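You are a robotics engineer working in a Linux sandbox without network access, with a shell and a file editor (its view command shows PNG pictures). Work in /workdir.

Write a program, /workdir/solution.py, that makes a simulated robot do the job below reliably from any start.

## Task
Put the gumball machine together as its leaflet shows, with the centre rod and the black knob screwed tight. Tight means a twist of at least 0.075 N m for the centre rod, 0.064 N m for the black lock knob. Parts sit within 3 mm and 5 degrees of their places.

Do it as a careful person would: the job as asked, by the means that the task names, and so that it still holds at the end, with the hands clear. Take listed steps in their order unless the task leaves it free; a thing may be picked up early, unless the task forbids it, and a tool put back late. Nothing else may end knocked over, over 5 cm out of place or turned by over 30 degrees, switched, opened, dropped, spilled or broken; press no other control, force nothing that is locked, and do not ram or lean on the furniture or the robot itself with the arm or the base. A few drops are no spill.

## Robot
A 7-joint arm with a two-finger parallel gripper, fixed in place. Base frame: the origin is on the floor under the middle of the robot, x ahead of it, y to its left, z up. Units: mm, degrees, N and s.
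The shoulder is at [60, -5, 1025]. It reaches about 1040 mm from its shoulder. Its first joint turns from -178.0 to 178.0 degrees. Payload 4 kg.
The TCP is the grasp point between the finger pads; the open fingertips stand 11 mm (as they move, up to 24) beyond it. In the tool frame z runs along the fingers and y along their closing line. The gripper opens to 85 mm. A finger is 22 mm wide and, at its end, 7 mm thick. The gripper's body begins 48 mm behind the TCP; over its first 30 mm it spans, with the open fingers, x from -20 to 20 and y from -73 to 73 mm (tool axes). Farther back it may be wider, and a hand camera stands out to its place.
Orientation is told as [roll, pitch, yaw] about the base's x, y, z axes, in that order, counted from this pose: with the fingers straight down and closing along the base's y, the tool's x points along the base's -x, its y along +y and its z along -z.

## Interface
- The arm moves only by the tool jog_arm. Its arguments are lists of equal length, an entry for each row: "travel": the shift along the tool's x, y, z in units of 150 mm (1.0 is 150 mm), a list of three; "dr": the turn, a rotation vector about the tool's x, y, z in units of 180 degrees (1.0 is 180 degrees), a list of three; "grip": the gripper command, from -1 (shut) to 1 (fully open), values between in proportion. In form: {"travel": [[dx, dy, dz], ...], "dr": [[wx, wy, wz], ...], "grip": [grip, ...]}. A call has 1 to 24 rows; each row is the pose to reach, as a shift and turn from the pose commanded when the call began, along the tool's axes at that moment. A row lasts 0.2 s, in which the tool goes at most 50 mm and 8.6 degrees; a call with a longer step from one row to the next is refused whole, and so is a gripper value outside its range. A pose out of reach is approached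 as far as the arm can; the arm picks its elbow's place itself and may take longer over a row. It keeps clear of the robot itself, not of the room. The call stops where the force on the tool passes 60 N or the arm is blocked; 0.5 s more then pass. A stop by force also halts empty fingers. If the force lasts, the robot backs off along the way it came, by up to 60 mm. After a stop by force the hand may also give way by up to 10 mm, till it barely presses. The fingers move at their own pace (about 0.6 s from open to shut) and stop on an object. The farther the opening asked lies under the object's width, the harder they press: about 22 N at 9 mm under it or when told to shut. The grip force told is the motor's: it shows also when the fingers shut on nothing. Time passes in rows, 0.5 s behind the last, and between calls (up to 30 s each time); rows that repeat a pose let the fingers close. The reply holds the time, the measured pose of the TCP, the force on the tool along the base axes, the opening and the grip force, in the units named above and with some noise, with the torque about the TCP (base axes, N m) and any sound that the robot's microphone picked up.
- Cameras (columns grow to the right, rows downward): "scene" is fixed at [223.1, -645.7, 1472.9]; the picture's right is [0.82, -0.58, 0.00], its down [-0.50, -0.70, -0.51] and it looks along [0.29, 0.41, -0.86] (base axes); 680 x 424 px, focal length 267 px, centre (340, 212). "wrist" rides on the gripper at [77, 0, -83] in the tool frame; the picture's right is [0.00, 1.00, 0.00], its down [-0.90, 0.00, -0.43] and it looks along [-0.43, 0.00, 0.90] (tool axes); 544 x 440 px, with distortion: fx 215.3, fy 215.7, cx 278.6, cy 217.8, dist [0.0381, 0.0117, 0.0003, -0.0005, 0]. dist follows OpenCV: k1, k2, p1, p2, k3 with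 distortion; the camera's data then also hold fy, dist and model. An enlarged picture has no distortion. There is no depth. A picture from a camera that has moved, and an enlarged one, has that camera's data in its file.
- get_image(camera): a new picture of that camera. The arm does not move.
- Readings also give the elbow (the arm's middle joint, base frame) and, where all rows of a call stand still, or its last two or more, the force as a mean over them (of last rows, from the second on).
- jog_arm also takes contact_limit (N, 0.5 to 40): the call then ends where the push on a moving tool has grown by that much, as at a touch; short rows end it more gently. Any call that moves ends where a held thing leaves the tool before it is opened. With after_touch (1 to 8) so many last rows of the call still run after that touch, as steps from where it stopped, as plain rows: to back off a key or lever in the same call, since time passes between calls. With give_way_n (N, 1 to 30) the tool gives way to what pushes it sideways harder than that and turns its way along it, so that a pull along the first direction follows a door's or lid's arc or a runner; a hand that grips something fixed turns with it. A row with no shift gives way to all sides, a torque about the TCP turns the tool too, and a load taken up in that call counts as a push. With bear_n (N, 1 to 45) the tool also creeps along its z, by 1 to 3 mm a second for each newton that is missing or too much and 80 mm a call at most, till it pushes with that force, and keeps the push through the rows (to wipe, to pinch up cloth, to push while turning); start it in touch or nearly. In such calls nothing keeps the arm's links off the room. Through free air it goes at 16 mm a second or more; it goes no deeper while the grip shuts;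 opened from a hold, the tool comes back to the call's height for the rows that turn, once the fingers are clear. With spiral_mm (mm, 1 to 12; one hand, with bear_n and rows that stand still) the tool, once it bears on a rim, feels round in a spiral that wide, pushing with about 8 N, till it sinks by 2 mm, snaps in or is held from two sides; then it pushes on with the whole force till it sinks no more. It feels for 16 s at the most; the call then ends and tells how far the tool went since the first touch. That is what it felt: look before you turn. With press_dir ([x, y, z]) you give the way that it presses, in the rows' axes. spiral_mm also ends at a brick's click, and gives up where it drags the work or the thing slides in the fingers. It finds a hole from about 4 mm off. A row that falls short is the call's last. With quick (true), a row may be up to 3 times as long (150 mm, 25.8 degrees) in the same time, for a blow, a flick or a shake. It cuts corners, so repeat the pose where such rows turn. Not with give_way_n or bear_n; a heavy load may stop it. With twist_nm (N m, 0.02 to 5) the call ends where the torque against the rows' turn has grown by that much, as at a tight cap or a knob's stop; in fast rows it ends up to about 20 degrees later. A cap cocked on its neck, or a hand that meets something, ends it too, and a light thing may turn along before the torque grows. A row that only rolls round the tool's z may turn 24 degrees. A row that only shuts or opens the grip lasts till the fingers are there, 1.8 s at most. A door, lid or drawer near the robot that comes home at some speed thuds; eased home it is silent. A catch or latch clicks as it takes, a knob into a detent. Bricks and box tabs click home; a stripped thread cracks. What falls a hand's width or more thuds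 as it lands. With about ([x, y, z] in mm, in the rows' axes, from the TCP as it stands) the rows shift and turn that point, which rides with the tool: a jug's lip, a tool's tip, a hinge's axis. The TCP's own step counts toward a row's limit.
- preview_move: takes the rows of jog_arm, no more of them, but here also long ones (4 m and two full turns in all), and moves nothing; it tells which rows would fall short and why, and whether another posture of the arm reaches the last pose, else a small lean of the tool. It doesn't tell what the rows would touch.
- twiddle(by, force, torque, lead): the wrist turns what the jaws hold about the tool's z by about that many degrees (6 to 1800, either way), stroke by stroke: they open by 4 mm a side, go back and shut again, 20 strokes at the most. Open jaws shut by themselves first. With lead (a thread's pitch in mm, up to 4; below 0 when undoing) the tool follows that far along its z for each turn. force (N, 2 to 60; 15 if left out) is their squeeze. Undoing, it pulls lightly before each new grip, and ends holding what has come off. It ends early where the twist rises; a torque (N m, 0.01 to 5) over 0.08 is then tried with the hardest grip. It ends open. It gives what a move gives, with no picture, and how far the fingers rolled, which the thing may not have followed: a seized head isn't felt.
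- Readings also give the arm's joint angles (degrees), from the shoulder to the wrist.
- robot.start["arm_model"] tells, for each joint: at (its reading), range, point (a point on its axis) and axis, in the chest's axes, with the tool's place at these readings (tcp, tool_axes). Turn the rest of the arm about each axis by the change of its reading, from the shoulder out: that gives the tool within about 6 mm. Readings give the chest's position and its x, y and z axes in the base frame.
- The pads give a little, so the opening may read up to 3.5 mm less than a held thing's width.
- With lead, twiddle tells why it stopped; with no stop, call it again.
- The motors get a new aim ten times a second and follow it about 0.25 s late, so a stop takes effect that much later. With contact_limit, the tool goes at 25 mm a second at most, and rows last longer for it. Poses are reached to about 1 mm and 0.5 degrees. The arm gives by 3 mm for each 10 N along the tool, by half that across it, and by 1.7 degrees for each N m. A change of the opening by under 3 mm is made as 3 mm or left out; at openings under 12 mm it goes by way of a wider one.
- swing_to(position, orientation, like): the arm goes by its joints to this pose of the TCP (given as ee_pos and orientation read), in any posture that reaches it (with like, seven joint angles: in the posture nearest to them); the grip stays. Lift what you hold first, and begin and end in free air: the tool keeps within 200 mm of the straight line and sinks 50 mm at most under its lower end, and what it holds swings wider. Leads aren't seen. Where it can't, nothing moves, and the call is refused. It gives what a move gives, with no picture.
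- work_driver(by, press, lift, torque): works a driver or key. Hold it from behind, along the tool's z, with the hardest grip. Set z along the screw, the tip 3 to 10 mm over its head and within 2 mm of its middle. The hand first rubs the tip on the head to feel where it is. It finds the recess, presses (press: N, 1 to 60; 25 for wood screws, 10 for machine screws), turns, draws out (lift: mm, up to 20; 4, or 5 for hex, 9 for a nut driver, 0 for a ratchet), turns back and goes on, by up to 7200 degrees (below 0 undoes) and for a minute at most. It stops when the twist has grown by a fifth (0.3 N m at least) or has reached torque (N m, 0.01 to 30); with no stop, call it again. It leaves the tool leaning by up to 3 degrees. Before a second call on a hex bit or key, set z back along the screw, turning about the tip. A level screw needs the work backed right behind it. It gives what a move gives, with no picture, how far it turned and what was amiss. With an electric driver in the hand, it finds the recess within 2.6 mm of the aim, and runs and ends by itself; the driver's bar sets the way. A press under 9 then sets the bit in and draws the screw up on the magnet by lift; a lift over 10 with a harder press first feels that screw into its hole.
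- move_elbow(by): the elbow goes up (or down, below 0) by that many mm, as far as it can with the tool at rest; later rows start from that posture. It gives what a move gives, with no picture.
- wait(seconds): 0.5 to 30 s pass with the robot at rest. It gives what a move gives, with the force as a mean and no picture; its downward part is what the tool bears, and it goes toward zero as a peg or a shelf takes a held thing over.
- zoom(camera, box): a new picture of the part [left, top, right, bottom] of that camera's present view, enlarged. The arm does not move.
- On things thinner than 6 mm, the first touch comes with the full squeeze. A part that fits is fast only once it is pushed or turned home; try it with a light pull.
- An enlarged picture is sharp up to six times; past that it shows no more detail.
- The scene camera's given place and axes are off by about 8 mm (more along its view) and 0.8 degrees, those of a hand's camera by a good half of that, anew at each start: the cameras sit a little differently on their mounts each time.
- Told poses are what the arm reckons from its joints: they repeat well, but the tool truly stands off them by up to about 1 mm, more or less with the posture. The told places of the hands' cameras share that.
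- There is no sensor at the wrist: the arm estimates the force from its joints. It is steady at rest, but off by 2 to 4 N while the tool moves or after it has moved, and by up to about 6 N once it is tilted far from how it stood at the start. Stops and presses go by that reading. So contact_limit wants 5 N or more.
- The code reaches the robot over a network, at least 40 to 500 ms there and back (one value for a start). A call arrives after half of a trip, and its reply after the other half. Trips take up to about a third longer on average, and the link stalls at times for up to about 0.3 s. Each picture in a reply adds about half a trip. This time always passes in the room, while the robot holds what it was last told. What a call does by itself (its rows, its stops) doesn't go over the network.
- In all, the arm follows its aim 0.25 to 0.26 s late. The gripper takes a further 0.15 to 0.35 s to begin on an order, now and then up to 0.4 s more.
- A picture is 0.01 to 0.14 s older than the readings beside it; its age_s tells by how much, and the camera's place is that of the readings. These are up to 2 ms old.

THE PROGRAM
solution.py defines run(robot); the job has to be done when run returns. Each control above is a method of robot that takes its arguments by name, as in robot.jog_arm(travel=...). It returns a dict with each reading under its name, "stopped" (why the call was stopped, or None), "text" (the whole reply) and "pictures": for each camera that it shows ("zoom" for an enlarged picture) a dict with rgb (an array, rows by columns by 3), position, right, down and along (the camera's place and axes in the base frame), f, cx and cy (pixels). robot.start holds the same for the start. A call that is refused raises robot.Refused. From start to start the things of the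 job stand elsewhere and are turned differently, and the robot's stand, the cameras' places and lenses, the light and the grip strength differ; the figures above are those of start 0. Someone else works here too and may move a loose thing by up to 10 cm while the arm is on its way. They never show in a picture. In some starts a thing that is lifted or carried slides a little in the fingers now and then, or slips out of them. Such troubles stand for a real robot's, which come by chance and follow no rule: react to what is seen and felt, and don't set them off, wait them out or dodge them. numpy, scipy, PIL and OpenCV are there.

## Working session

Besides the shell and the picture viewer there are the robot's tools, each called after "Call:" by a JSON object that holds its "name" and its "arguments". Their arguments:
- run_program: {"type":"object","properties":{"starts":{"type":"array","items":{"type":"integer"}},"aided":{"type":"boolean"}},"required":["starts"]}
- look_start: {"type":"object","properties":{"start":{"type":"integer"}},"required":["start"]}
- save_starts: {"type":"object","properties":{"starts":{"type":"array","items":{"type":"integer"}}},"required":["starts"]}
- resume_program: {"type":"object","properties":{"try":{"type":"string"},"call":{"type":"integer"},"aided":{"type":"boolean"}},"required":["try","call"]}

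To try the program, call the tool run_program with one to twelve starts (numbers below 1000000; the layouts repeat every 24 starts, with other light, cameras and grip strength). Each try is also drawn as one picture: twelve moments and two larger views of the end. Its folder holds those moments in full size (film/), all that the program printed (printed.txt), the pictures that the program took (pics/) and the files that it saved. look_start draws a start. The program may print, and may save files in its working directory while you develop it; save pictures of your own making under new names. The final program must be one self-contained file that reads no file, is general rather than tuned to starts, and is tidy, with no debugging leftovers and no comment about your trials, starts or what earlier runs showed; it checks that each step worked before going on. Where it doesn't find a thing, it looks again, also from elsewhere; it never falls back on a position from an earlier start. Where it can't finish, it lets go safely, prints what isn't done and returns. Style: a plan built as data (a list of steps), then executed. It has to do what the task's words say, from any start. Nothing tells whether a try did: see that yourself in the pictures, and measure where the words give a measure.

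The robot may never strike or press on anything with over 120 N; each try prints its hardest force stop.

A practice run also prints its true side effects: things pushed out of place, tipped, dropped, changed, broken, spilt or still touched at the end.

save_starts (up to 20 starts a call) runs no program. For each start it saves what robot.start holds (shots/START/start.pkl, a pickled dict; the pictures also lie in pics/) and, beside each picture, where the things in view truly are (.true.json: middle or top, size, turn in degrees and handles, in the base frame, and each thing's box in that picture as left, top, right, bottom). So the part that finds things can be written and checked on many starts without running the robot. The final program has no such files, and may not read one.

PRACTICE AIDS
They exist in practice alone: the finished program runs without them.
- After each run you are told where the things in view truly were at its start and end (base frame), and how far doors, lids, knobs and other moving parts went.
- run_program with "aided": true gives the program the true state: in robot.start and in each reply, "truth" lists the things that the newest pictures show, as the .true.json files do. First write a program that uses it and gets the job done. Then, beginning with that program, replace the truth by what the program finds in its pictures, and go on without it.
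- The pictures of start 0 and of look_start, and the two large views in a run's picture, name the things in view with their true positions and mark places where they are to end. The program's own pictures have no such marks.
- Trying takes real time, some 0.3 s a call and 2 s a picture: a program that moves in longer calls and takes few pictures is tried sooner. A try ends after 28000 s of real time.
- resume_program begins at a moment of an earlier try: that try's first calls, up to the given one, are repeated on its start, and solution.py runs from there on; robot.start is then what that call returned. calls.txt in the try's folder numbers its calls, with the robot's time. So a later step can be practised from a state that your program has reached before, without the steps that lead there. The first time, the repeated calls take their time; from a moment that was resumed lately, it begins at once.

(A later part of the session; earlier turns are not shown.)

View /workdir/tmp/a.png

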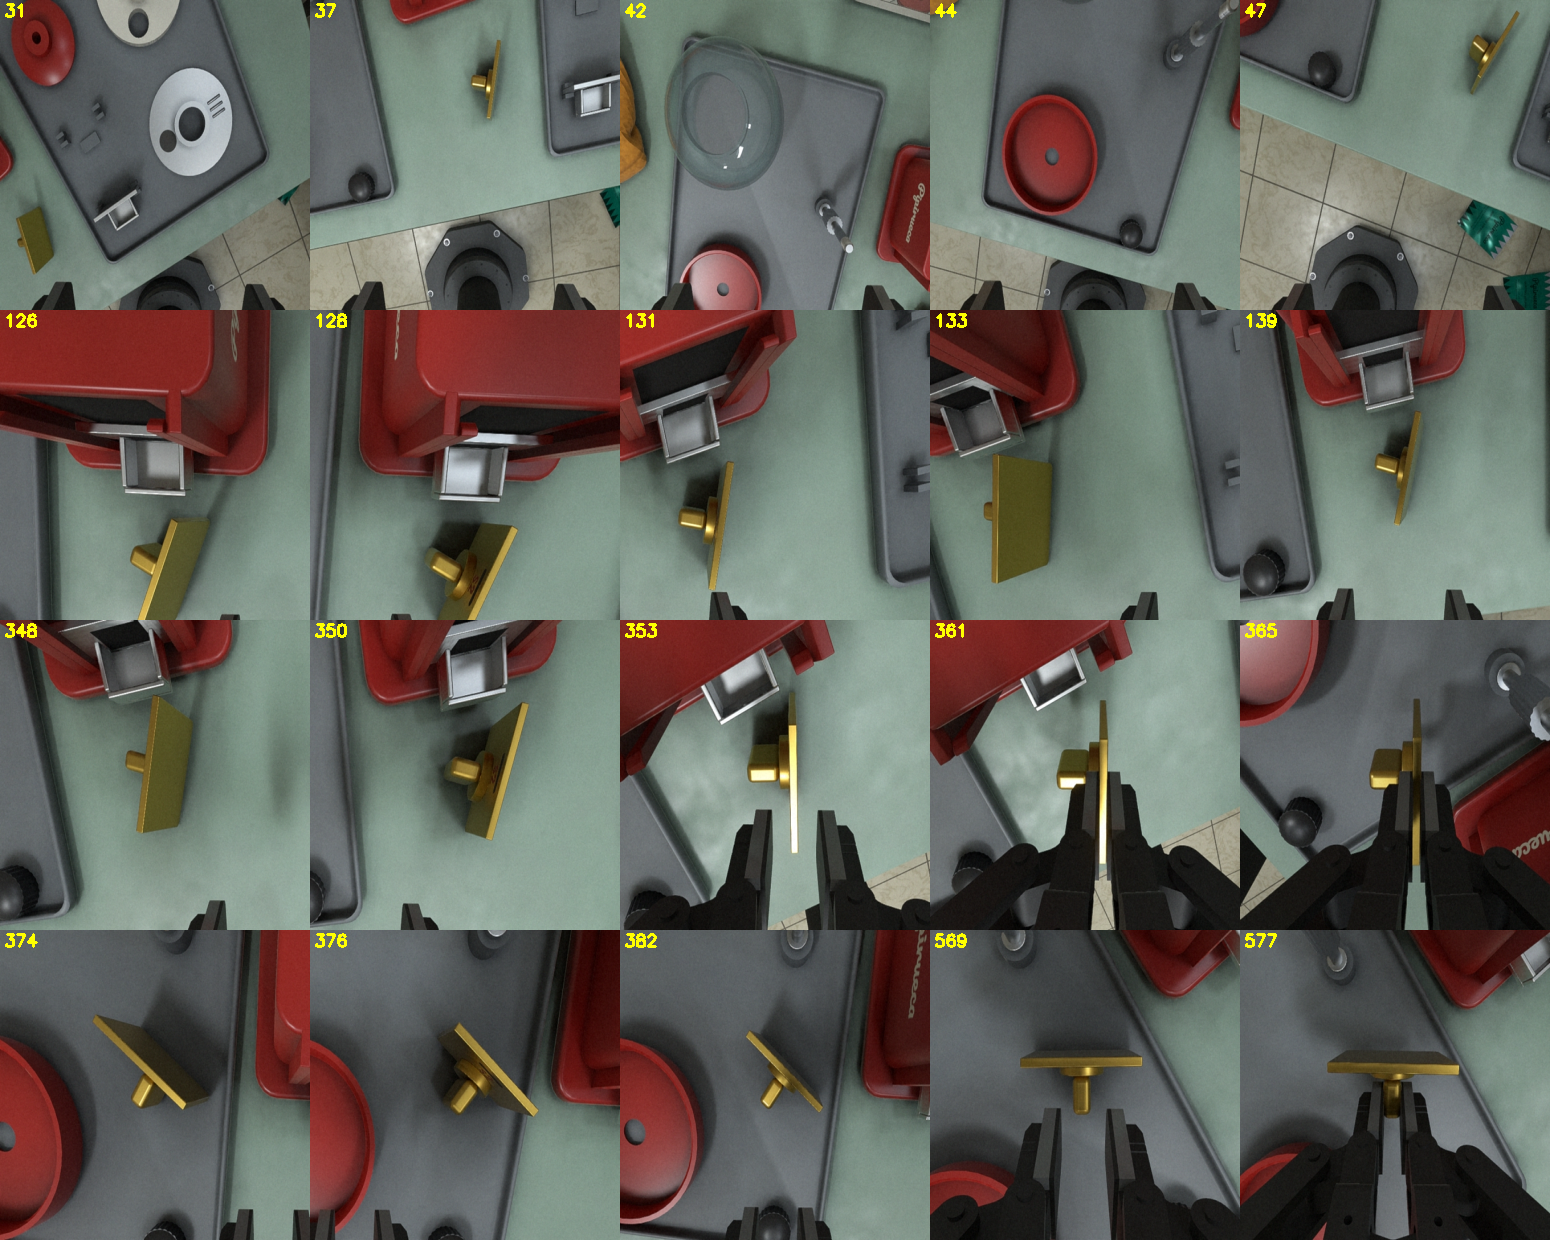

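View /workdir/tmp/b.png

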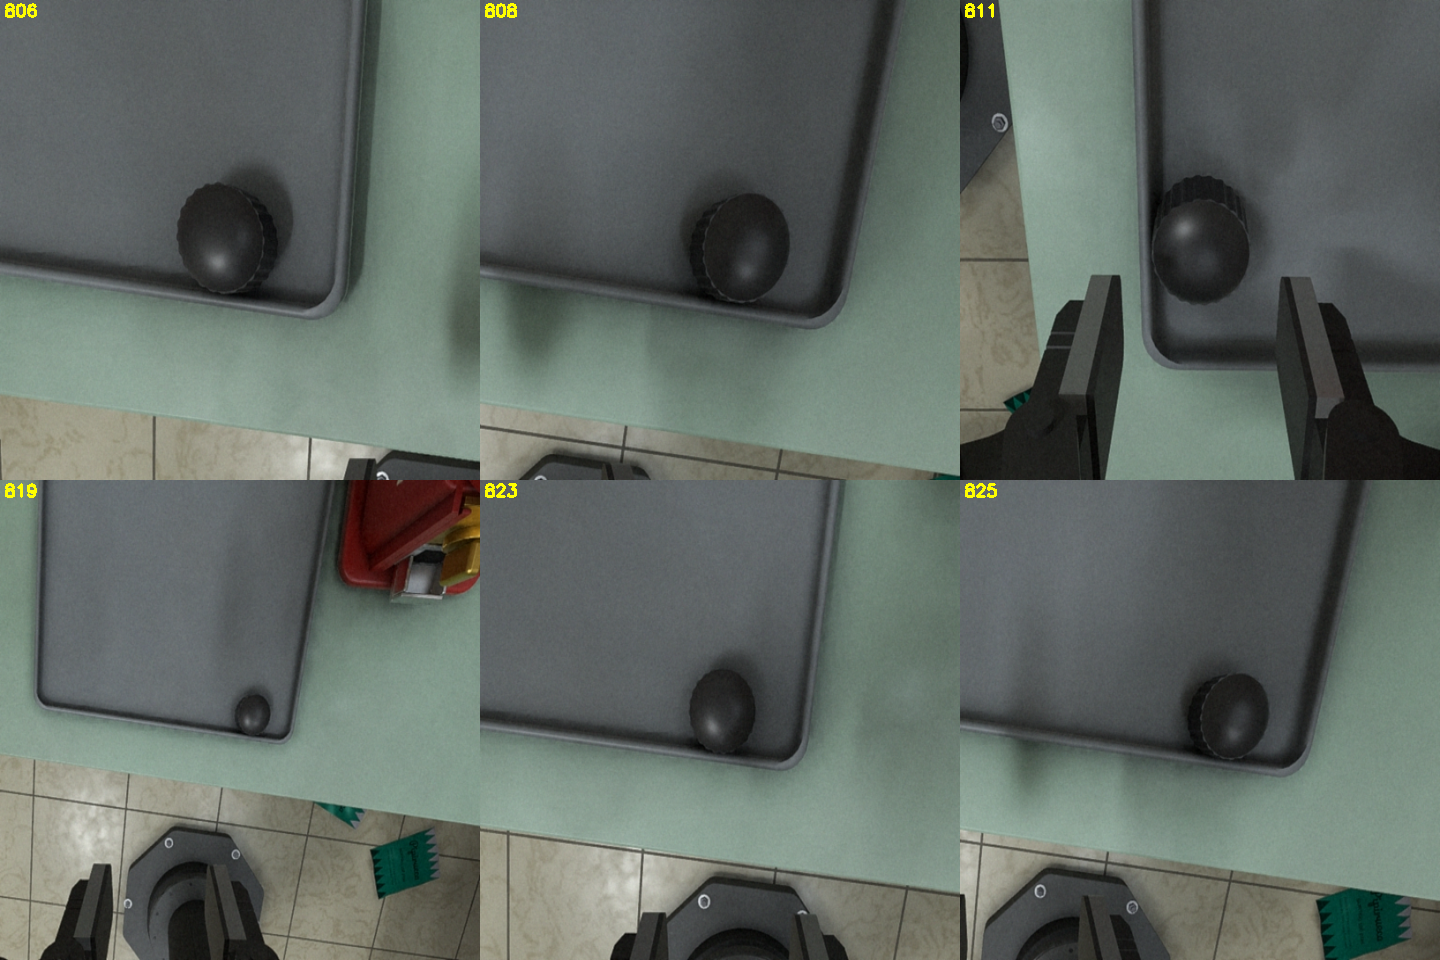

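```bash
cd /workdir; cat src/d_arm.py | sed -n 1,181p; grep -n "tray" src/b_models.py src/g_plans.py src/f_grasps.py; cat dev/st.py | head -30; sed -n 1,40p dev/show.py
```

```text
# ------------------------------------------------------------------------------------- arm

SHOULDER = np.array([60.0, 0.0, 1025.0])
UPPER_ARM, FOREARM, HAND = 420.8, 314.4, 309.5
LONGEST_REACH, STEEPEST_NOD, WIDEST_ROLL = 724, 110, 162
WIDEST_OPENING = 85.2


def wrist_of(pose):
    return place_of(pose) - pose[:3, 2] * HAND - SHOULDER


def reach_to(points):
    return length((points - SHOULDER)[..., :2])


def facing_of(pose):
    """The side of the hand on which the camera is."""
    return bearing(pose[:3, 0] + np.cross(Z, pose[:3, 1]))


def tilt_of(pose):
    """The rotation vector by which the fingers are tilted from straight down."""
    return unit(np.cross(pose[:3, 2], Z)) * (180 - lean_of(pose))


def roll_of(pose):
    return wrap(facing_of(pose) - bearing(wrist_of(pose)))


def posture_for(pose):
    """The joints' angles at a pose, with the elbow up."""
    def corner(a, b, opposite):
        return np.degrees(np.arccos(np.clip((a * a + b * b - opposite ** 2) / (2 * a * b), -1, 1)))

    def swivel(start, end, axis):
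        return np.degrees(np.arctan2(np.cross(start, end) @ axis, start @ end))

    wrist, fingers = wrist_of(pose), pose[:3, 2]
    lift = angle_between(wrist, Z) - corner(UPPER_ARM, length(wrist), FOREARM)
    bend = 180 - corner(UPPER_ARM, FOREARM, length(wrist))
    across = toward(bearing(wrist) + 90)
    forearm = turn(across * (lift + bend))[:3, 2]
    hinge = np.cross(forearm, fingers)
    side = 1 if hinge @ across > 0 else -1
    return [bearing(wrist), lift, 0, bend, swivel(across, side * hinge, -forearm),
            side * angle_between(forearm, fingers), swivel(side * hinge, -pose[:3, 1], -fingers)]


def reachable(pose, slack=0.0):
    return (330 - slack < length(wrist_of(pose)) < LONGEST_REACH + slack
            and abs(roll_of(pose)) < WIDEST_ROLL + slack and posture_for(pose)[5] < STEEPEST_NOD + slack)


def drawn_in(pose):
    """The pose, drawn toward the robot as far as the arm's length calls for."""
    wrist = wrist_of(pose)
    allowed = np.sqrt(max((LONGEST_REACH - 4) ** 2 - wrist[2] ** 2, 0))
    return shift(toward(bearing(wrist)) * min(0, allowed - length(wrist[:2]))) @ pose


def home(outward):
    """A pose high over the near edge of the table."""
    return hand_pose(SHOULDER + toward(outward) * 450 + Z * 100, outward)


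def path(start, goal, stride, twist):
    """Poses on the straight way to a goal, rolling the way round that the last joint allows."""
    spin = roll_of(goal) - roll_of(start) + wrap(bearing(wrist_of(goal)) - bearing(wrist_of(start)))
    way, tilt, sway = place_of(goal - start), tilt_of(start), tilt_of(goal) - tilt_of(start)
    count = int(max(length(way) / stride, (abs(spin) + length(sway)) / twist)) + 1
    return [shift(place_of(start) + way * share) @ turn(tilt + sway * share)
            @ hand_pose(0 * Z, facing_of(start) + spin * share) for share in np.arange(1, count + 1) / count]


class Arm:
    """The robot's controls, in terms of poses."""

    def __init__(self, robot):
        self.robot = robot
        self.grip = 1.0
        self.read(robot.start)
        self.lens = robot.start["pictures"]["wrist"]
        self.mount = inverse(self.pose) @ camera_pose(self.lens)

    def read(self, reply):
        self.pose = shift(reply["ee_pos"])
        self.pose[:3, :3] = Rotation.from_euler("xyz", reply["orientation"], degrees=True).as_matrix() * (-1, 1, -1)
        self.opening = reply["opening"]
        self.holds = reply["opening"] > 1.5 and reply["gripper_force"] > 3
        self.force = np.array(reply["force"])
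        self.joints = np.array(reply["joint angles"])
        return reply

    def jog(self, start, poses, **options):
        """Runs rows to poses reckoned from `start`; tells why they stopped, if they did."""
        steps = [inverse(start) @ pose for pose in poses]
        reply = self.read(self.robot.jog_arm(travel=[(place_of(step) / 150).tolist() for step in steps],
                                             dr=[(rotation_of(step) / 180).tolist() for step in steps],
                                             grip=[self.grip] * len(steps), **options))
        return reply["stopped"] or ("out of reach" if "out of reach" in reply["text"] else None)

    def follow(self, poses, **options):
        start = self.pose
        for part in np.array_split(poses, len(poses) // 23 + 1):
            stop = self.jog(start, [*part, part[-1]], **options)
            if stop:
                return stop
            start = part[-1]
        return None

    def move(self, *goals, stride=35):
        """Goes through poses, with a pause at each so that no corner is cut."""
        poses = [self.pose]
        for goal in goals:
            poses += [*path(poses[-1], goal, stride, 8), goal]
        stop = self.follow(poses[1:-1])
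        if stop:
            raise Setback(f"the arm stopped on its way ({stop})")

    def trim(self, goal):
        """Goes a short way to a goal, and takes up what is left of it."""
        for _ in range(4):
            distance, angle = gap_between(self.pose, goal)
            if distance < 0.3 and angle < 0.25:
                return
            self.move(goal, stride=8)

    def feel(self, goal, stride, limit=7):
        """Moves toward a goal until something is touched; tells whether something was."""
        return self.follow(path(self.pose, goal, stride, 3), contact_limit=limit) is not None

    def open_to(self, opening):
        self.grip = float(np.clip(2 * opening / WIDEST_OPENING - 1, -1, 1))
        self.jog(self.pose, [self.pose] * 2)

    def twiddle(self, **options):
        """Turns what the fingers hold; tells how far, and whether the twist has stopped them."""
        reply = self.read(self.robot.twiddle(**options))
        self.grip = -1.0 if self.holds else 2 * self.opening / WIDEST_OPENING - 1
        return abs(reply["fingers rolled"]), "torque" in (reply["stopped"] or "")

    def unwinding(self):
        """The poses by which the hand rolls back from the end of the last joint."""
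        excess = self.joints[6] - np.clip(self.joints[6], -110, 110)
        return [self.pose @ turn(Z * excess * share) for share in np.linspace(0, 1, 10)[1:] if excess]

    def unwind(self):
        if self.unwinding():
            self.follow(self.unwinding())

    def folded_over(self):
        """Whether the wrist is bent the other way than the elbow-up posture has it."""
        return abs(self.joints[4]) > 100 or self.joints[5] < 0 and posture_for(self.pose)[5] > 45

    def raise_elbow(self):
        if abs(self.joints[2]) > 20:
            self.read(self.robot.move_elbow(by=300))

    def swing(self, goal):
        """Goes to a pose in the elbow-up posture, whatever posture the arm is in."""
        angles = Rotation.from_matrix(goal[:3, :3] * (-1, 1, -1)).as_euler("xyz", degrees=True)
        self.read(self.robot.swing_to(position=place_of(goal).tolist(), orientation=angles.tolist(),
                                      like=[float(angle) for angle in posture_for(goal)]))

    def view(self, point, width):
        """A picture by the hand camera, enlarged so that it spans `width` at a point."""
        camera = self.pose @ self.mount
        whole = View(self.lens, camera)
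        half = whole.size / 2 * np.clip(width * whole.scale(point) / whole.size[1], 0.15, 1)
        middle = np.clip(whole.project(point), half, whole.size - half)
        frame = np.rint([*(middle - half), *(middle + half)]).astype(int).tolist()
        return View(self.robot.zoom(camera="wrist", box=frame)["pictures"]["zoom"], camera, self.pose, self.opening)

    def vantage(self, point, distance, facing, tilt, slant):
        """The hand's pose from which the camera sees a point clear of the fingers, `slant` to one side."""
        pose = hand_pose(point, facing, tilt)
        sight = (pose @ self.mount @ turn(X * 14) @ turn(Y * slant))[:3, 2]
        return drawn_in(shift(-sight * distance) @ pose @ shift(-place_of(self.mount)))


src/b_models.py:241:def tray_shape():
src/b_models.py:285:    "first tray": tray_shape(),
src/b_models.py:286:    "second tray": tray_shape(),
exec(open('/workdir/dev/ld.py').read())
def state(run,call):
    s=pickle.load(open(f'/workdir/runs/{run}/log.pkl','rb'))['states'][call]
    R=Room(); R.table,R.machine,R.ground,R.bare=s['table'],s['machine'],s.get('ground',R.ground),s.get('bare',R.bare)
    R.things={k:Thing(SHAPES[k],p) for k,p in s['things'].items()}
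    load=s['load'] and Load(SHAPES[s['load'][0]],s['load'][1],s['load'][0],GRASPS[s['load'][0]][s['load'][2]] if isinstance(s['load'][2], int) else Grasp(**s['load'][2]))
    return R,load,s
exec(open('/workdir/dev/ld.py').read())
def loadlog(run):
    L=pickle.load(open(f'/workdir/runs/{run}/log.pkl','rb'))['log']
    for e in L:
        K=e['lens']; e['view']=View(dict(rgb=e['rgb'] if 'rgb' in e else cv2.imdecode(e['png'],1),f=K[0,0],fy=K[1,1],cx=K[0,2]+.5,cy=K[1,2]+.5),e['camera'],e['tool'],e['opening'])
        e['blinds']=[(SHAPES[k],p,m) for k,p,m in e['blinds']]
    return L
if __name__=='__main__' and len(sys.argv)>2:
    L=loadlog(sys.argv[1]); a=[int(x) for x in sys.argv[2].replace('-',',').split(',')]
    sel=[e for e in L if (a[0]<=e['call']<=a[1] if '-' in sys.argv[2] else e['call'] in a)]
    save([overlay(e['view'],[(SHAPES[e['name']] if e['name'] in SHAPES else machine_shape(e['name']),e['pose'])],text=f"{e['call']} {e['kind']} {e['name']}",blinds=e['blinds']) for e in sel],'tmp/a.png',int(sys.argv[3]) if len(sys.argv)>3 else 3)
```

```bash
cd /workdir; cat src/b_models.py | sed -n 1,342p
```

```text
# ---------------------------------------------------------------------------------- shapes

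SIGHT_STEPS = np.geomspace(0.8, 220, 56)


def within(points, low, high):
    inside = True
    for axis, (least, most) in enumerate(zip(low, high)):
        inside = inside & (points[..., axis] > least) & (points[..., axis] < most)
    return inside


def line(a, b, spacing=2.5):
    """Points along a straight edge, each with the edge's direction."""
    a, b = np.array(a, float), np.array(b, float)
    count = max(2, round(np.linalg.norm(b - a) / spacing))
    points = a + (b - a) * ((np.arange(count) + 0.5) / count)[:, None]
    return np.hstack([points, np.tile(unit(b - a), (count, 1))])


def ring(radius, z, x=0.0, y=0.0, span=(0, 360), count=None):
    count = count or int(np.clip(radius * 2.2, 24, 90))
    angles = span[0] + (np.arange(count) + 0.5) / count * (span[1] - span[0])
    out = np.array([toward(angle) for angle in angles])
    return np.hstack([out * radius + (x, y, z), np.cross(Z, out)])


def rectangle(x0, x1, y0, y1, z, corner=0.0, spacing=2.5):
    a, b, c, d = x0 + corner, x1 - corner, y0 + corner, y1 - corner
    edges = [line((a, y, z), (b, y, z), spacing) for y in (y0, y1)]
    edges += [line((x, c, z), (x, d, z), spacing) for x in (x0, x1)]
    if corner:
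        edges += [ring(corner, z, x, y, (90 * k, 90 * k + 90), 3)
                  for k, (x, y) in enumerate([(b, d), (a, d), (a, c), (b, c)])]
    return np.vstack(edges)


def uprights(xs, ys, z0, z1, spacing=2.5):
    return np.vstack([line((x, y, z0), (x, y, z1), spacing) for x in xs for y in ys])


def moved(pose, edges):
    return np.concatenate([apply(pose, edges[..., :3]), edges[..., 3:] @ pose[:3, :3].T], -1)


def box(x0, x1, y0, y1, z0, z1, corner=0.0):
    """A solid: a box with rounded upright edges; the last entry is the radius of a bore."""
    return ((x0 + x1) / 2, (y0 + y1) / 2, (z0 + z1) / 2,
            abs(x1 - x0) / 2, abs(y1 - y0) / 2, abs(z1 - z0) / 2, corner, 0.0)


def tube(bore, radius, z0, z1):
    return box(-radius, radius, -radius, radius, z0, z1, radius)[:-1] + (bore,)


class Shape:
    """Solids, for room and for what they hide, and the edges that a picture shows of them."""

    def __init__(self, solids, top=(), others=(), pillars=(), ball=None, paint=None, swatch=None,
                 period=0, disc=False, faint=0.36, sure=0.44):
        self.solids = np.array(solids, float)
        self.top = np.vstack([np.zeros((0, 6)), *top])        # edges that always show from above
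        self.others = np.vstack([np.zeros((0, 6)), *others])
        self.pillars = pillars                                # (radius, z0, z1) of upright cylinders
        self.ball = ball                                      # (radius, z) of a glass sphere
        self.paint = paint                                    # the colour at the swatch's points
        self.swatch = None if swatch is None else swatch[:, :3]
        self.period = period                                  # the turn after which it looks the same
        self.disc = disc                                      # round, but for some marks
        self.faint = faint                                    # with less support it counts as not seen
        self.sure = sure                                      # the support needed where it is not expected
        self.low = (self.solids[:, :3] - self.solids[:, 3:6]).min(0)
        self.high = (self.solids[:, :3] + self.solids[:, 3:6]).max(0)
        self.centre = (self.low + self.high) / 2
        self.radius = np.linalg.norm(self.high - self.centre)

    def distance(self, points, cap):
        """How far points lie outside the solids, up to a cap; below zero inside."""
        nearest = np.full(len(points), float(cap))
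        reach = max(cap, 0)
        near = np.flatnonzero(within(points, self.low - reach, self.high + reach))
        for x, y, z, dx, dy, dz, corner, bore in self.solids if len(near) else ():
            close = near[abs(points[near, 2] - z) < dz + reach]
            u, v, w = (abs(points[close] - (x, y, z)) - (dx - corner, dy - corner, dz)).T
            side = np.hypot(np.maximum(u, 0), np.maximum(v, 0)) + np.minimum(np.maximum(u, v), 0) - corner
            if bore:
                side = np.maximum(side, bore - corner - side)
            gap = np.hypot(np.maximum(side, 0), np.maximum(w, 0)) + np.minimum(np.maximum(side, w), 0)
            nearest[close] = np.minimum(nearest[close], gap)
        return nearest

    @cached_property
    def skin(self):
        """Points all over the solids' surface."""
        patches = []
        for x, y, z, dx, dy, dz, corner, _ in self.solids:
            spacing = np.clip(min(dx, dy) / 3, 4, 14)
            rim = rectangle(x - dx, x + dx, y - dy, y + dy, 0, min(corner, dx, dy), spacing)[:, :3]
            if corner == dx:
                rim = ring(dx, 0, x, y, count=max(12, int(6.3 * dx / spacing)))[:, :3]
            elif not corner:
                rim = np.vstack([rim, [(x + a, y + b, 0) for a in (-dx, dx) for b in (-dy, dy)]])
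            patches += [rim + Z * level for level in np.linspace(z - dz, z + dz, int(2 * dz / spacing) + 2)]
        return np.vstack(patches)

    def around(self, point, reach):
        """The same shape with only the edges near a point."""
        part = copy.copy(self)
        part.top, part.others = (edges[length(edges[:, :3] - point) < reach] for edges in (self.top, self.others))
        part.pillars = [pillar for pillar in self.pillars if pillar[2] > point[2] - reach]
        part.paint = None
        return part

    def outlines(self, eyes):
        """The edges of the round sides as seen from each of some places."""
        found = [np.zeros((len(eyes), 0, 6))]
        side = unit(np.cross(Z, eyes))[:, None]
        for radius, z0, z1 in self.pillars:
            axis = line(Z * z0, Z * z1)
            sight = np.maximum(np.linalg.norm(eyes[:, :2], axis=1), radius)[:, None, None]
            sine = radius / sight
            for sign in (1, -1):
                offset = radius * (sign * side * np.sqrt(1 - sine ** 2) + np.cross(side, Z) * sine)
                found.append(axis + np.concatenate([offset, 0 * offset], 2))
        if self.ball:
            radius, z = self.ball
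            back = (eyes - Z * z)[:, None]
            sine = radius / np.linalg.norm(back, axis=2, keepdims=True)
            up = np.cross(unit(back), side)
            cos, sin = ring(1, 0, count=90).T[:2, :, None]
            points = Z * z + radius * (unit(back) * sine + (side * cos + up * sin) * np.sqrt(1 - sine ** 2))
            found.append(np.concatenate([points, up * cos - side * sin], 2))
        return np.concatenate(found, 1)

    def unhidden(self, edges, eye):
        return edges if self.ball else edges[~self.hides(edges[:, :3], eye, -0.1)]

    def edges(self, eye):
        """The edges that the shape itself does not hide from an eye."""
        return self.unhidden(np.vstack([self.top, self.others, self.outlines(eye[None])[0]]), eye)

    def lying(self, rest):
        """The same shape with those edges for its top that show from above when it lies like `rest`."""
        fallen = copy.copy(self)
        fallen.top = self.unhidden(np.vstack([self.top, self.others]), self.centre + rest[2, :3] * 300)
        fallen.disc, fallen.period = False, 360
        return fallen

    def attitudes(self):
        """The ways in which it may lie after a fall, but for its yaw; broad things only come to lean."""
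        for lean in range(0, 181 if self.high[0] < 32 else 46, 15):
            sides = 1 if self.disc or not self.period else max(1, round(24 * np.sin(np.radians(lean))))
            for side in np.arange(sides) * 360 / sides:
                pose = turn(toward(side) * lean)
                yield raised(pose, -apply(pose, self.skin)[:, 2].min())

    def rights_itself(self, pose):
        """Whether it comes to stand on its base when it is let go at a pose."""
        points, volumes = apply(pose, self.skin), self.solids[:, 3:6].prod(1)
        pivot = points[points[:, 2] < points[:, 2].min() + 0.3].mean(0)
        weight = apply(pose, volumes @ self.solids[:, :3] / volumes.sum())
        return lean_of(pose) < 8 or (pivot - weight) @ unit(pose[:3, 2] * (1, 1, 0)) > 1.5

    def hides(self, points, eye, margin):
        """Which lines of sight from points to an eye come within a margin of the solids."""
        rays, far = unit(eye - points), length(eye - points)
        closest = np.clip(((self.centre - points) * rays).sum(1), 0, far)
        hidden = length(points + rays * closest[:, None] - self.centre) < self.radius
        points, rays, far, steps = points[hidden], rays[hidden], far[hidden], SIGHT_STEPS + max(margin, 0) * 4
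        crossings = (np.unique(self.solids[:, 2]) - points[:, 2:]) / (rays[:, 2:] + 1e-9)
        steps = np.hstack([np.tile(steps, (len(points), 1)), np.maximum(crossings, steps[0])])
        samples = points[:, None] + rays[:, None] * np.minimum(steps, far[:, None] - 30)[..., None]
        hidden[hidden] = (self.distance(samples.reshape(-1, 3), margin) < margin).reshape(steps.shape).any(1)
        return hidden


def face_plate(height):
    """The solid and the edges of the plate by which a front part slides in the rails."""
    top = ([line((-28, y, height - 0.2), (28, y, height - 0.2), 2.5) for y in (-3.8, -0.2)]
           + [line((x, -2.8, height - 0.2), (x, -1.2, height - 0.2), 0.12) for x in (-29.8, 29.8)])
    return (box(-29.7, 29.7, -3.7, -0.3, 0.3, height - 0.3), np.vstack(top),
            np.vstack([uprights((-29.8, 29.8), (-3.8, -0.2), 2, height - 1, spacing=3.5),
                       rectangle(-29.8, 29.8, -3.8, -0.2, 0.2, spacing=3.5)]))


def body_shape():
    sides = (1, -1)
    return Shape(
        [box(-60, 60, -66, 60, 0, 11, 15), box(-47.5, 47.5, -47.5, 47.5, 11, 93.6, 12), tube(0, 8, 94, 127)]
        + [box(30.6 * s, 37 * s, -57.6, -47, 11, 93) for s in sides]
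        + [box(25.2 * s, 30.6 * s, -57.6, -53.3, 11, 93) for s in sides],
        top=[rectangle(-47.6, 47.6, -47.6, 47.6, 93.9, 12), ring(6.4, 129, count=36), ring(5.3, 129, count=36)]
        + [rectangle(33.2 * s, 37 * s, -57.6, -46.6, 94.4, spacing=1.5) for s in sides]
        + [line((25.4 * s, -57.6, 94.4), (30.4 * s, -57.6, 94.4), 1.2) for s in sides],
        others=[rectangle(-59.4, 59.4, -65.4, 59.4, 11.2, 15, spacing=3.5),
                uprights((-37, -25.2, 25.2, 37), (-57.7,), 14, 92, spacing=5)],
        paint="red", swatch=rectangle(-36, 36, -36, 36, 94, spacing=18), period=360)


def chute_shape():
    plate, plate_top, plate_sides = face_plate(35)
    return Shape(
        [plate, box(-16.4, 16.4, -27.5, -25.6, 1.9, 17.6), box(-16.4, 16.4, -27.5, -4, 1.9, 3.3)]
        + [box(14.8 * s, 16.4 * s, -25.6, -4, 1.9, 19.5) for s in (1, -1)],
        top=[plate_top, line((-15.5, -27.7, 17.8), (15.5, -27.7, 17.8), 1.8)]
        + [line((x, -24.5, 19.7), (x, -5.5, 19.7), 1.8) for x in (-16.55, -14.65, 14.65, 16.55)],
        others=[plate_sides, rectangle(-16.6, 16.6, -27.7, -4, 1.7, spacing=3.5),
                uprights((-16.6, 16.6), (-27.7,), 3, 17, spacing=3.5)],
        paint="plain", swatch=rectangle(-15, 15, -25, -2, 20, spacing=10), period=360)


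def coin_shape():
    plate, plate_top, plate_sides = face_plate(47)
    boss = moved(shift((0, 0, 18)) @ turn(X * 90), ring(13, 9.7))
    return Shape(
        [plate, box(-4.6, 4.6, -27.4, -9.5, 6, 26.6), box(-9.5, 9.5, -9.5, -4, 9.5, 26.5)],
        top=[plate_top, rectangle(-4.8, 4.8, -27.6, -9.8, 26.8, 2.3, spacing=1.2)],
        others=[plate_sides, boss, rectangle(-4.8, 4.8, -27.6, -9.8, 5.8, 2.3, spacing=3.5),
                uprights((-4.4, 4.4), (-27.2,), 8, 25, spacing=3.5), line((-8, -3.9, 41), (8, -3.9, 41))],
        paint="gold", swatch=np.vstack([line((-26, -2, 44), (26, -2, 44), 13), line((0, -25, 22), (0, -11, 22), 7),
                                        line((-28, -2, 12), (28, -2, 12), 28)]),
        period=360)


def wheel_shape():
    pockets = [ring(11.4, 10, *toward(angle)[:2] * 30) for angle in (0, 120, 240)]
    return Shape([tube(8.8, 45.9, 0, 9.9), tube(8.8, 14.9, 10, 20), tube(8.8, 13, 20, 21.9)],
                 top=[ring(46, 10), ring(8.7, 22), ring(13, 22), *pockets],
                 others=[ring(46, 0), ring(15, 20)], paint="light", swatch=ring(43.5, 10, count=12),
                 period=120, disc=True)


def plate_shape():
    springs = [line((27, y + side, 3.7), (42, y + side, 3.7)) for y in (-7, 0, 7) for side in (-1.5, 1.5)]
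    return Shape([tube(15.7, 50, 0, 2.5), tube(15.7, 20.4, 2.5, 14.9), box(26, 43, -8, 8, 2.5, 3.5)],
                 top=[ring(50.1, 2.6), ring(15.6, 15), ring(20.5, 15), ring(10.7, 2.7, -31.5, count=48)],
                 others=[ring(20.5, 2.7), *springs], paint="plain", swatch=ring(46, 3, count=12),
                 period=360, disc=True)


def tray_shape():
    return Shape([box(-118, 118, -158, 158, 0, 1, 14)]
                 + [box(112 * s, 119 * s, -150, 150, 0, 11.5) for s in (1, -1)]
                 + [box(-110, 110, 152 * s, 159 * s, 0, 11.5) for s in (1, -1)],
                 top=[rectangle(-119.5, 119.5, -159.5, 159.5, 11.6, 12, spacing=8)],
                 others=[rectangle(-114.5, 114.5, -154.5, 154.5, 11.6, 8, spacing=8)],
                 paint="plain", swatch=rectangle(-105, 105, -145, 145, 4, spacing=40), period=180, faint=0.26)


def leaflet_shape():
    width, height, lean = 212, 303, 29
    sheet = turn(X * (90 - lean))
    slabs = [(z, (z + 20) * np.tan(np.radians(lean))) for z in np.arange(0, 250, 20)]
    return Shape([box(1 - width, width - 1, y + 1, 188, z, z + 20) for z, y in slabs],
                 top=[moved(sheet, line((-width, 0, 0), (width, 0, 0), 6))]
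                 + [moved(sheet, line((x, 0, 0), (x, height / 3, 0), 2.5)) for x in (-width, width)],
                 paint="light", swatch=moved(sheet, line((9 - width, 4, 0), (width - 9, 4, 0), 30)),
                 period=360, faint=0.3)


SHAPES = {
    "body": body_shape(),
    "chute": chute_shape(),
    "coin mechanism": coin_shape(),
    "hopper": Shape([tube(8.8, 53, 0, 3.9), tube(52.8, 55.9, 3.5, 23.9)],
                    top=[ring(56, 24), ring(52.7, 24), ring(8.7, 4, count=36)], others=[ring(56, 3.5)],
                    paint="red", swatch=ring(28, 4, count=12)),
    "dosing wheel": wheel_shape(),
    "brush plate": plate_shape(),
    "centre rod": Shape([tube(0, 3.9, 0, 125), tube(0, 6.9, 10, 14), tube(0, 7.7, 40, 69.8)],
                        top=[ring(3, 126.8, count=28), ring(7.85, 69.9)],
                        others=[ring(7.85, 39.9), ring(7, 14.1), ring(7, 9.9), ring(4, 113.3),
                                ring(4, 70, count=16), ring(3, -0.1, count=16)],
                        pillars=[(4, 72, 123), (8.15, 41, 69), (4, 15, 38), (4, 2, 9)], faint=0.255, sure=0.3),
    "globe": Shape([tube(46, 49, 0, 10), tube(48, 57, 10, 24), tube(56, 61, 24, 62), tube(50, 58, 62, 76),
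                    tube(38, 50, 76, 86), tube(27, 42, 86, 92), tube(26.4, 29, 92, 104)],
                   top=[ring(26.4, 103.8), ring(26.4, 91.7)], others=[ring(29, 103.9), ring(45.8, 0.4)],
                   ball=(60.9, 44), faint=0.16, sure=0.2),
    "lid": Shape([tube(4.8, 24, 0, 8), tube(4.8, 34.8, 8, 9.9), tube(4.8, 24, 10, 14), tube(4.8, 12.9, 14, 25.9)],
                 top=[ring(35, 10), ring(13, 26), ring(4.7, 26)], others=[ring(13, 17)],
                 paint="red", swatch=ring(26, 14, count=12)),
    "knob": Shape([tube(0, 14.1, 0, 14.4), tube(0, 9, 14, 17.5)],
                  top=[ring(14.3, 14.5, count=48)], others=[ring(14.3, 0.2, count=48), ring(4.3, 0)],
                  pillars=[(14.5, 1, 14)], paint="dark", swatch=ring(9, 12, count=10)),
    "first tray": tray_shape(),
    "second tray": tray_shape(),
    "leaflet": leaflet_shape(),
}


def finger_length(opening):
    """How far the fingertips stand beyond the TCP; they swing forward as they close."""
    return np.sqrt(57.15 ** 2 - (opening / 2 - 5) ** 2) - 32.9


@lru_cache(maxsize=None)
def hand_shape(opening):
    half, tip = opening / 2, finger_length(opening)
    solids = [box(-20, 20, -64, 64, -78, -58), box(-38, 38, -45, 45, -140, -78, 30), tube(0, 48, -350, -135),
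              box(60, 103, -19, 19, -116, -76), box(38, 85, -48, 48, -175, -112), box(-68, -38, -22, 22, -175, -115)]
    for side in (1, -1):
        solids += [box(-11, 11, side * half, side * (half + 7.5), tip - 20, tip),
                   box(-11, 11, side * half, side * (half + 13), tip - 38, tip - 20),
                   box(-14, 14, side * (half + 2), side * (half + 31), tip - 56, tip - 38),
                   box(-20, 20, side * half * 0.6, side * (half + 16), -48, tip - 40),
                   box(-20, 20, side * 8, side * 64, -60, -48),
                   box(-14, 14, side * half, side * (0.55 * half + 50), -48, tip - 52)]
    return Shape(solids)


@dataclass(eq=False)
class Thing:
    shape: Shape
    pose: np.ndarray

    @property
    def middle(self):
        return apply(self.pose, self.shape.centre)

    def room_to(self, other, cap):
        """How far the other thing is away, up to a cap; below zero where they overlap."""
        if length(self.middle - other.middle) > self.shape.radius + other.shape.radius + cap:
            return cap
        return min(two.shape.distance(apply(inverse(two.pose) @ one.pose, one.shape.skin), cap).min()
                   for one, two in ((self, other), (other, self)))

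    @property
    def points(self):
        return apply(self.pose, self.shape.skin)

    @property
    def bottom(self):
        return self.points[:, 2].min()

    def covers(self, points, margin=0):
        """Which points lie over or under its footprint."""
        local = apply(inverse(self.pose), points)[:, :2]
        if self.shape.period and not self.shape.disc:
            return within(local, self.shape.low[:2] - margin, self.shape.high[:2] + margin)
        return length(local) < self.shape.high[0] + margin
```

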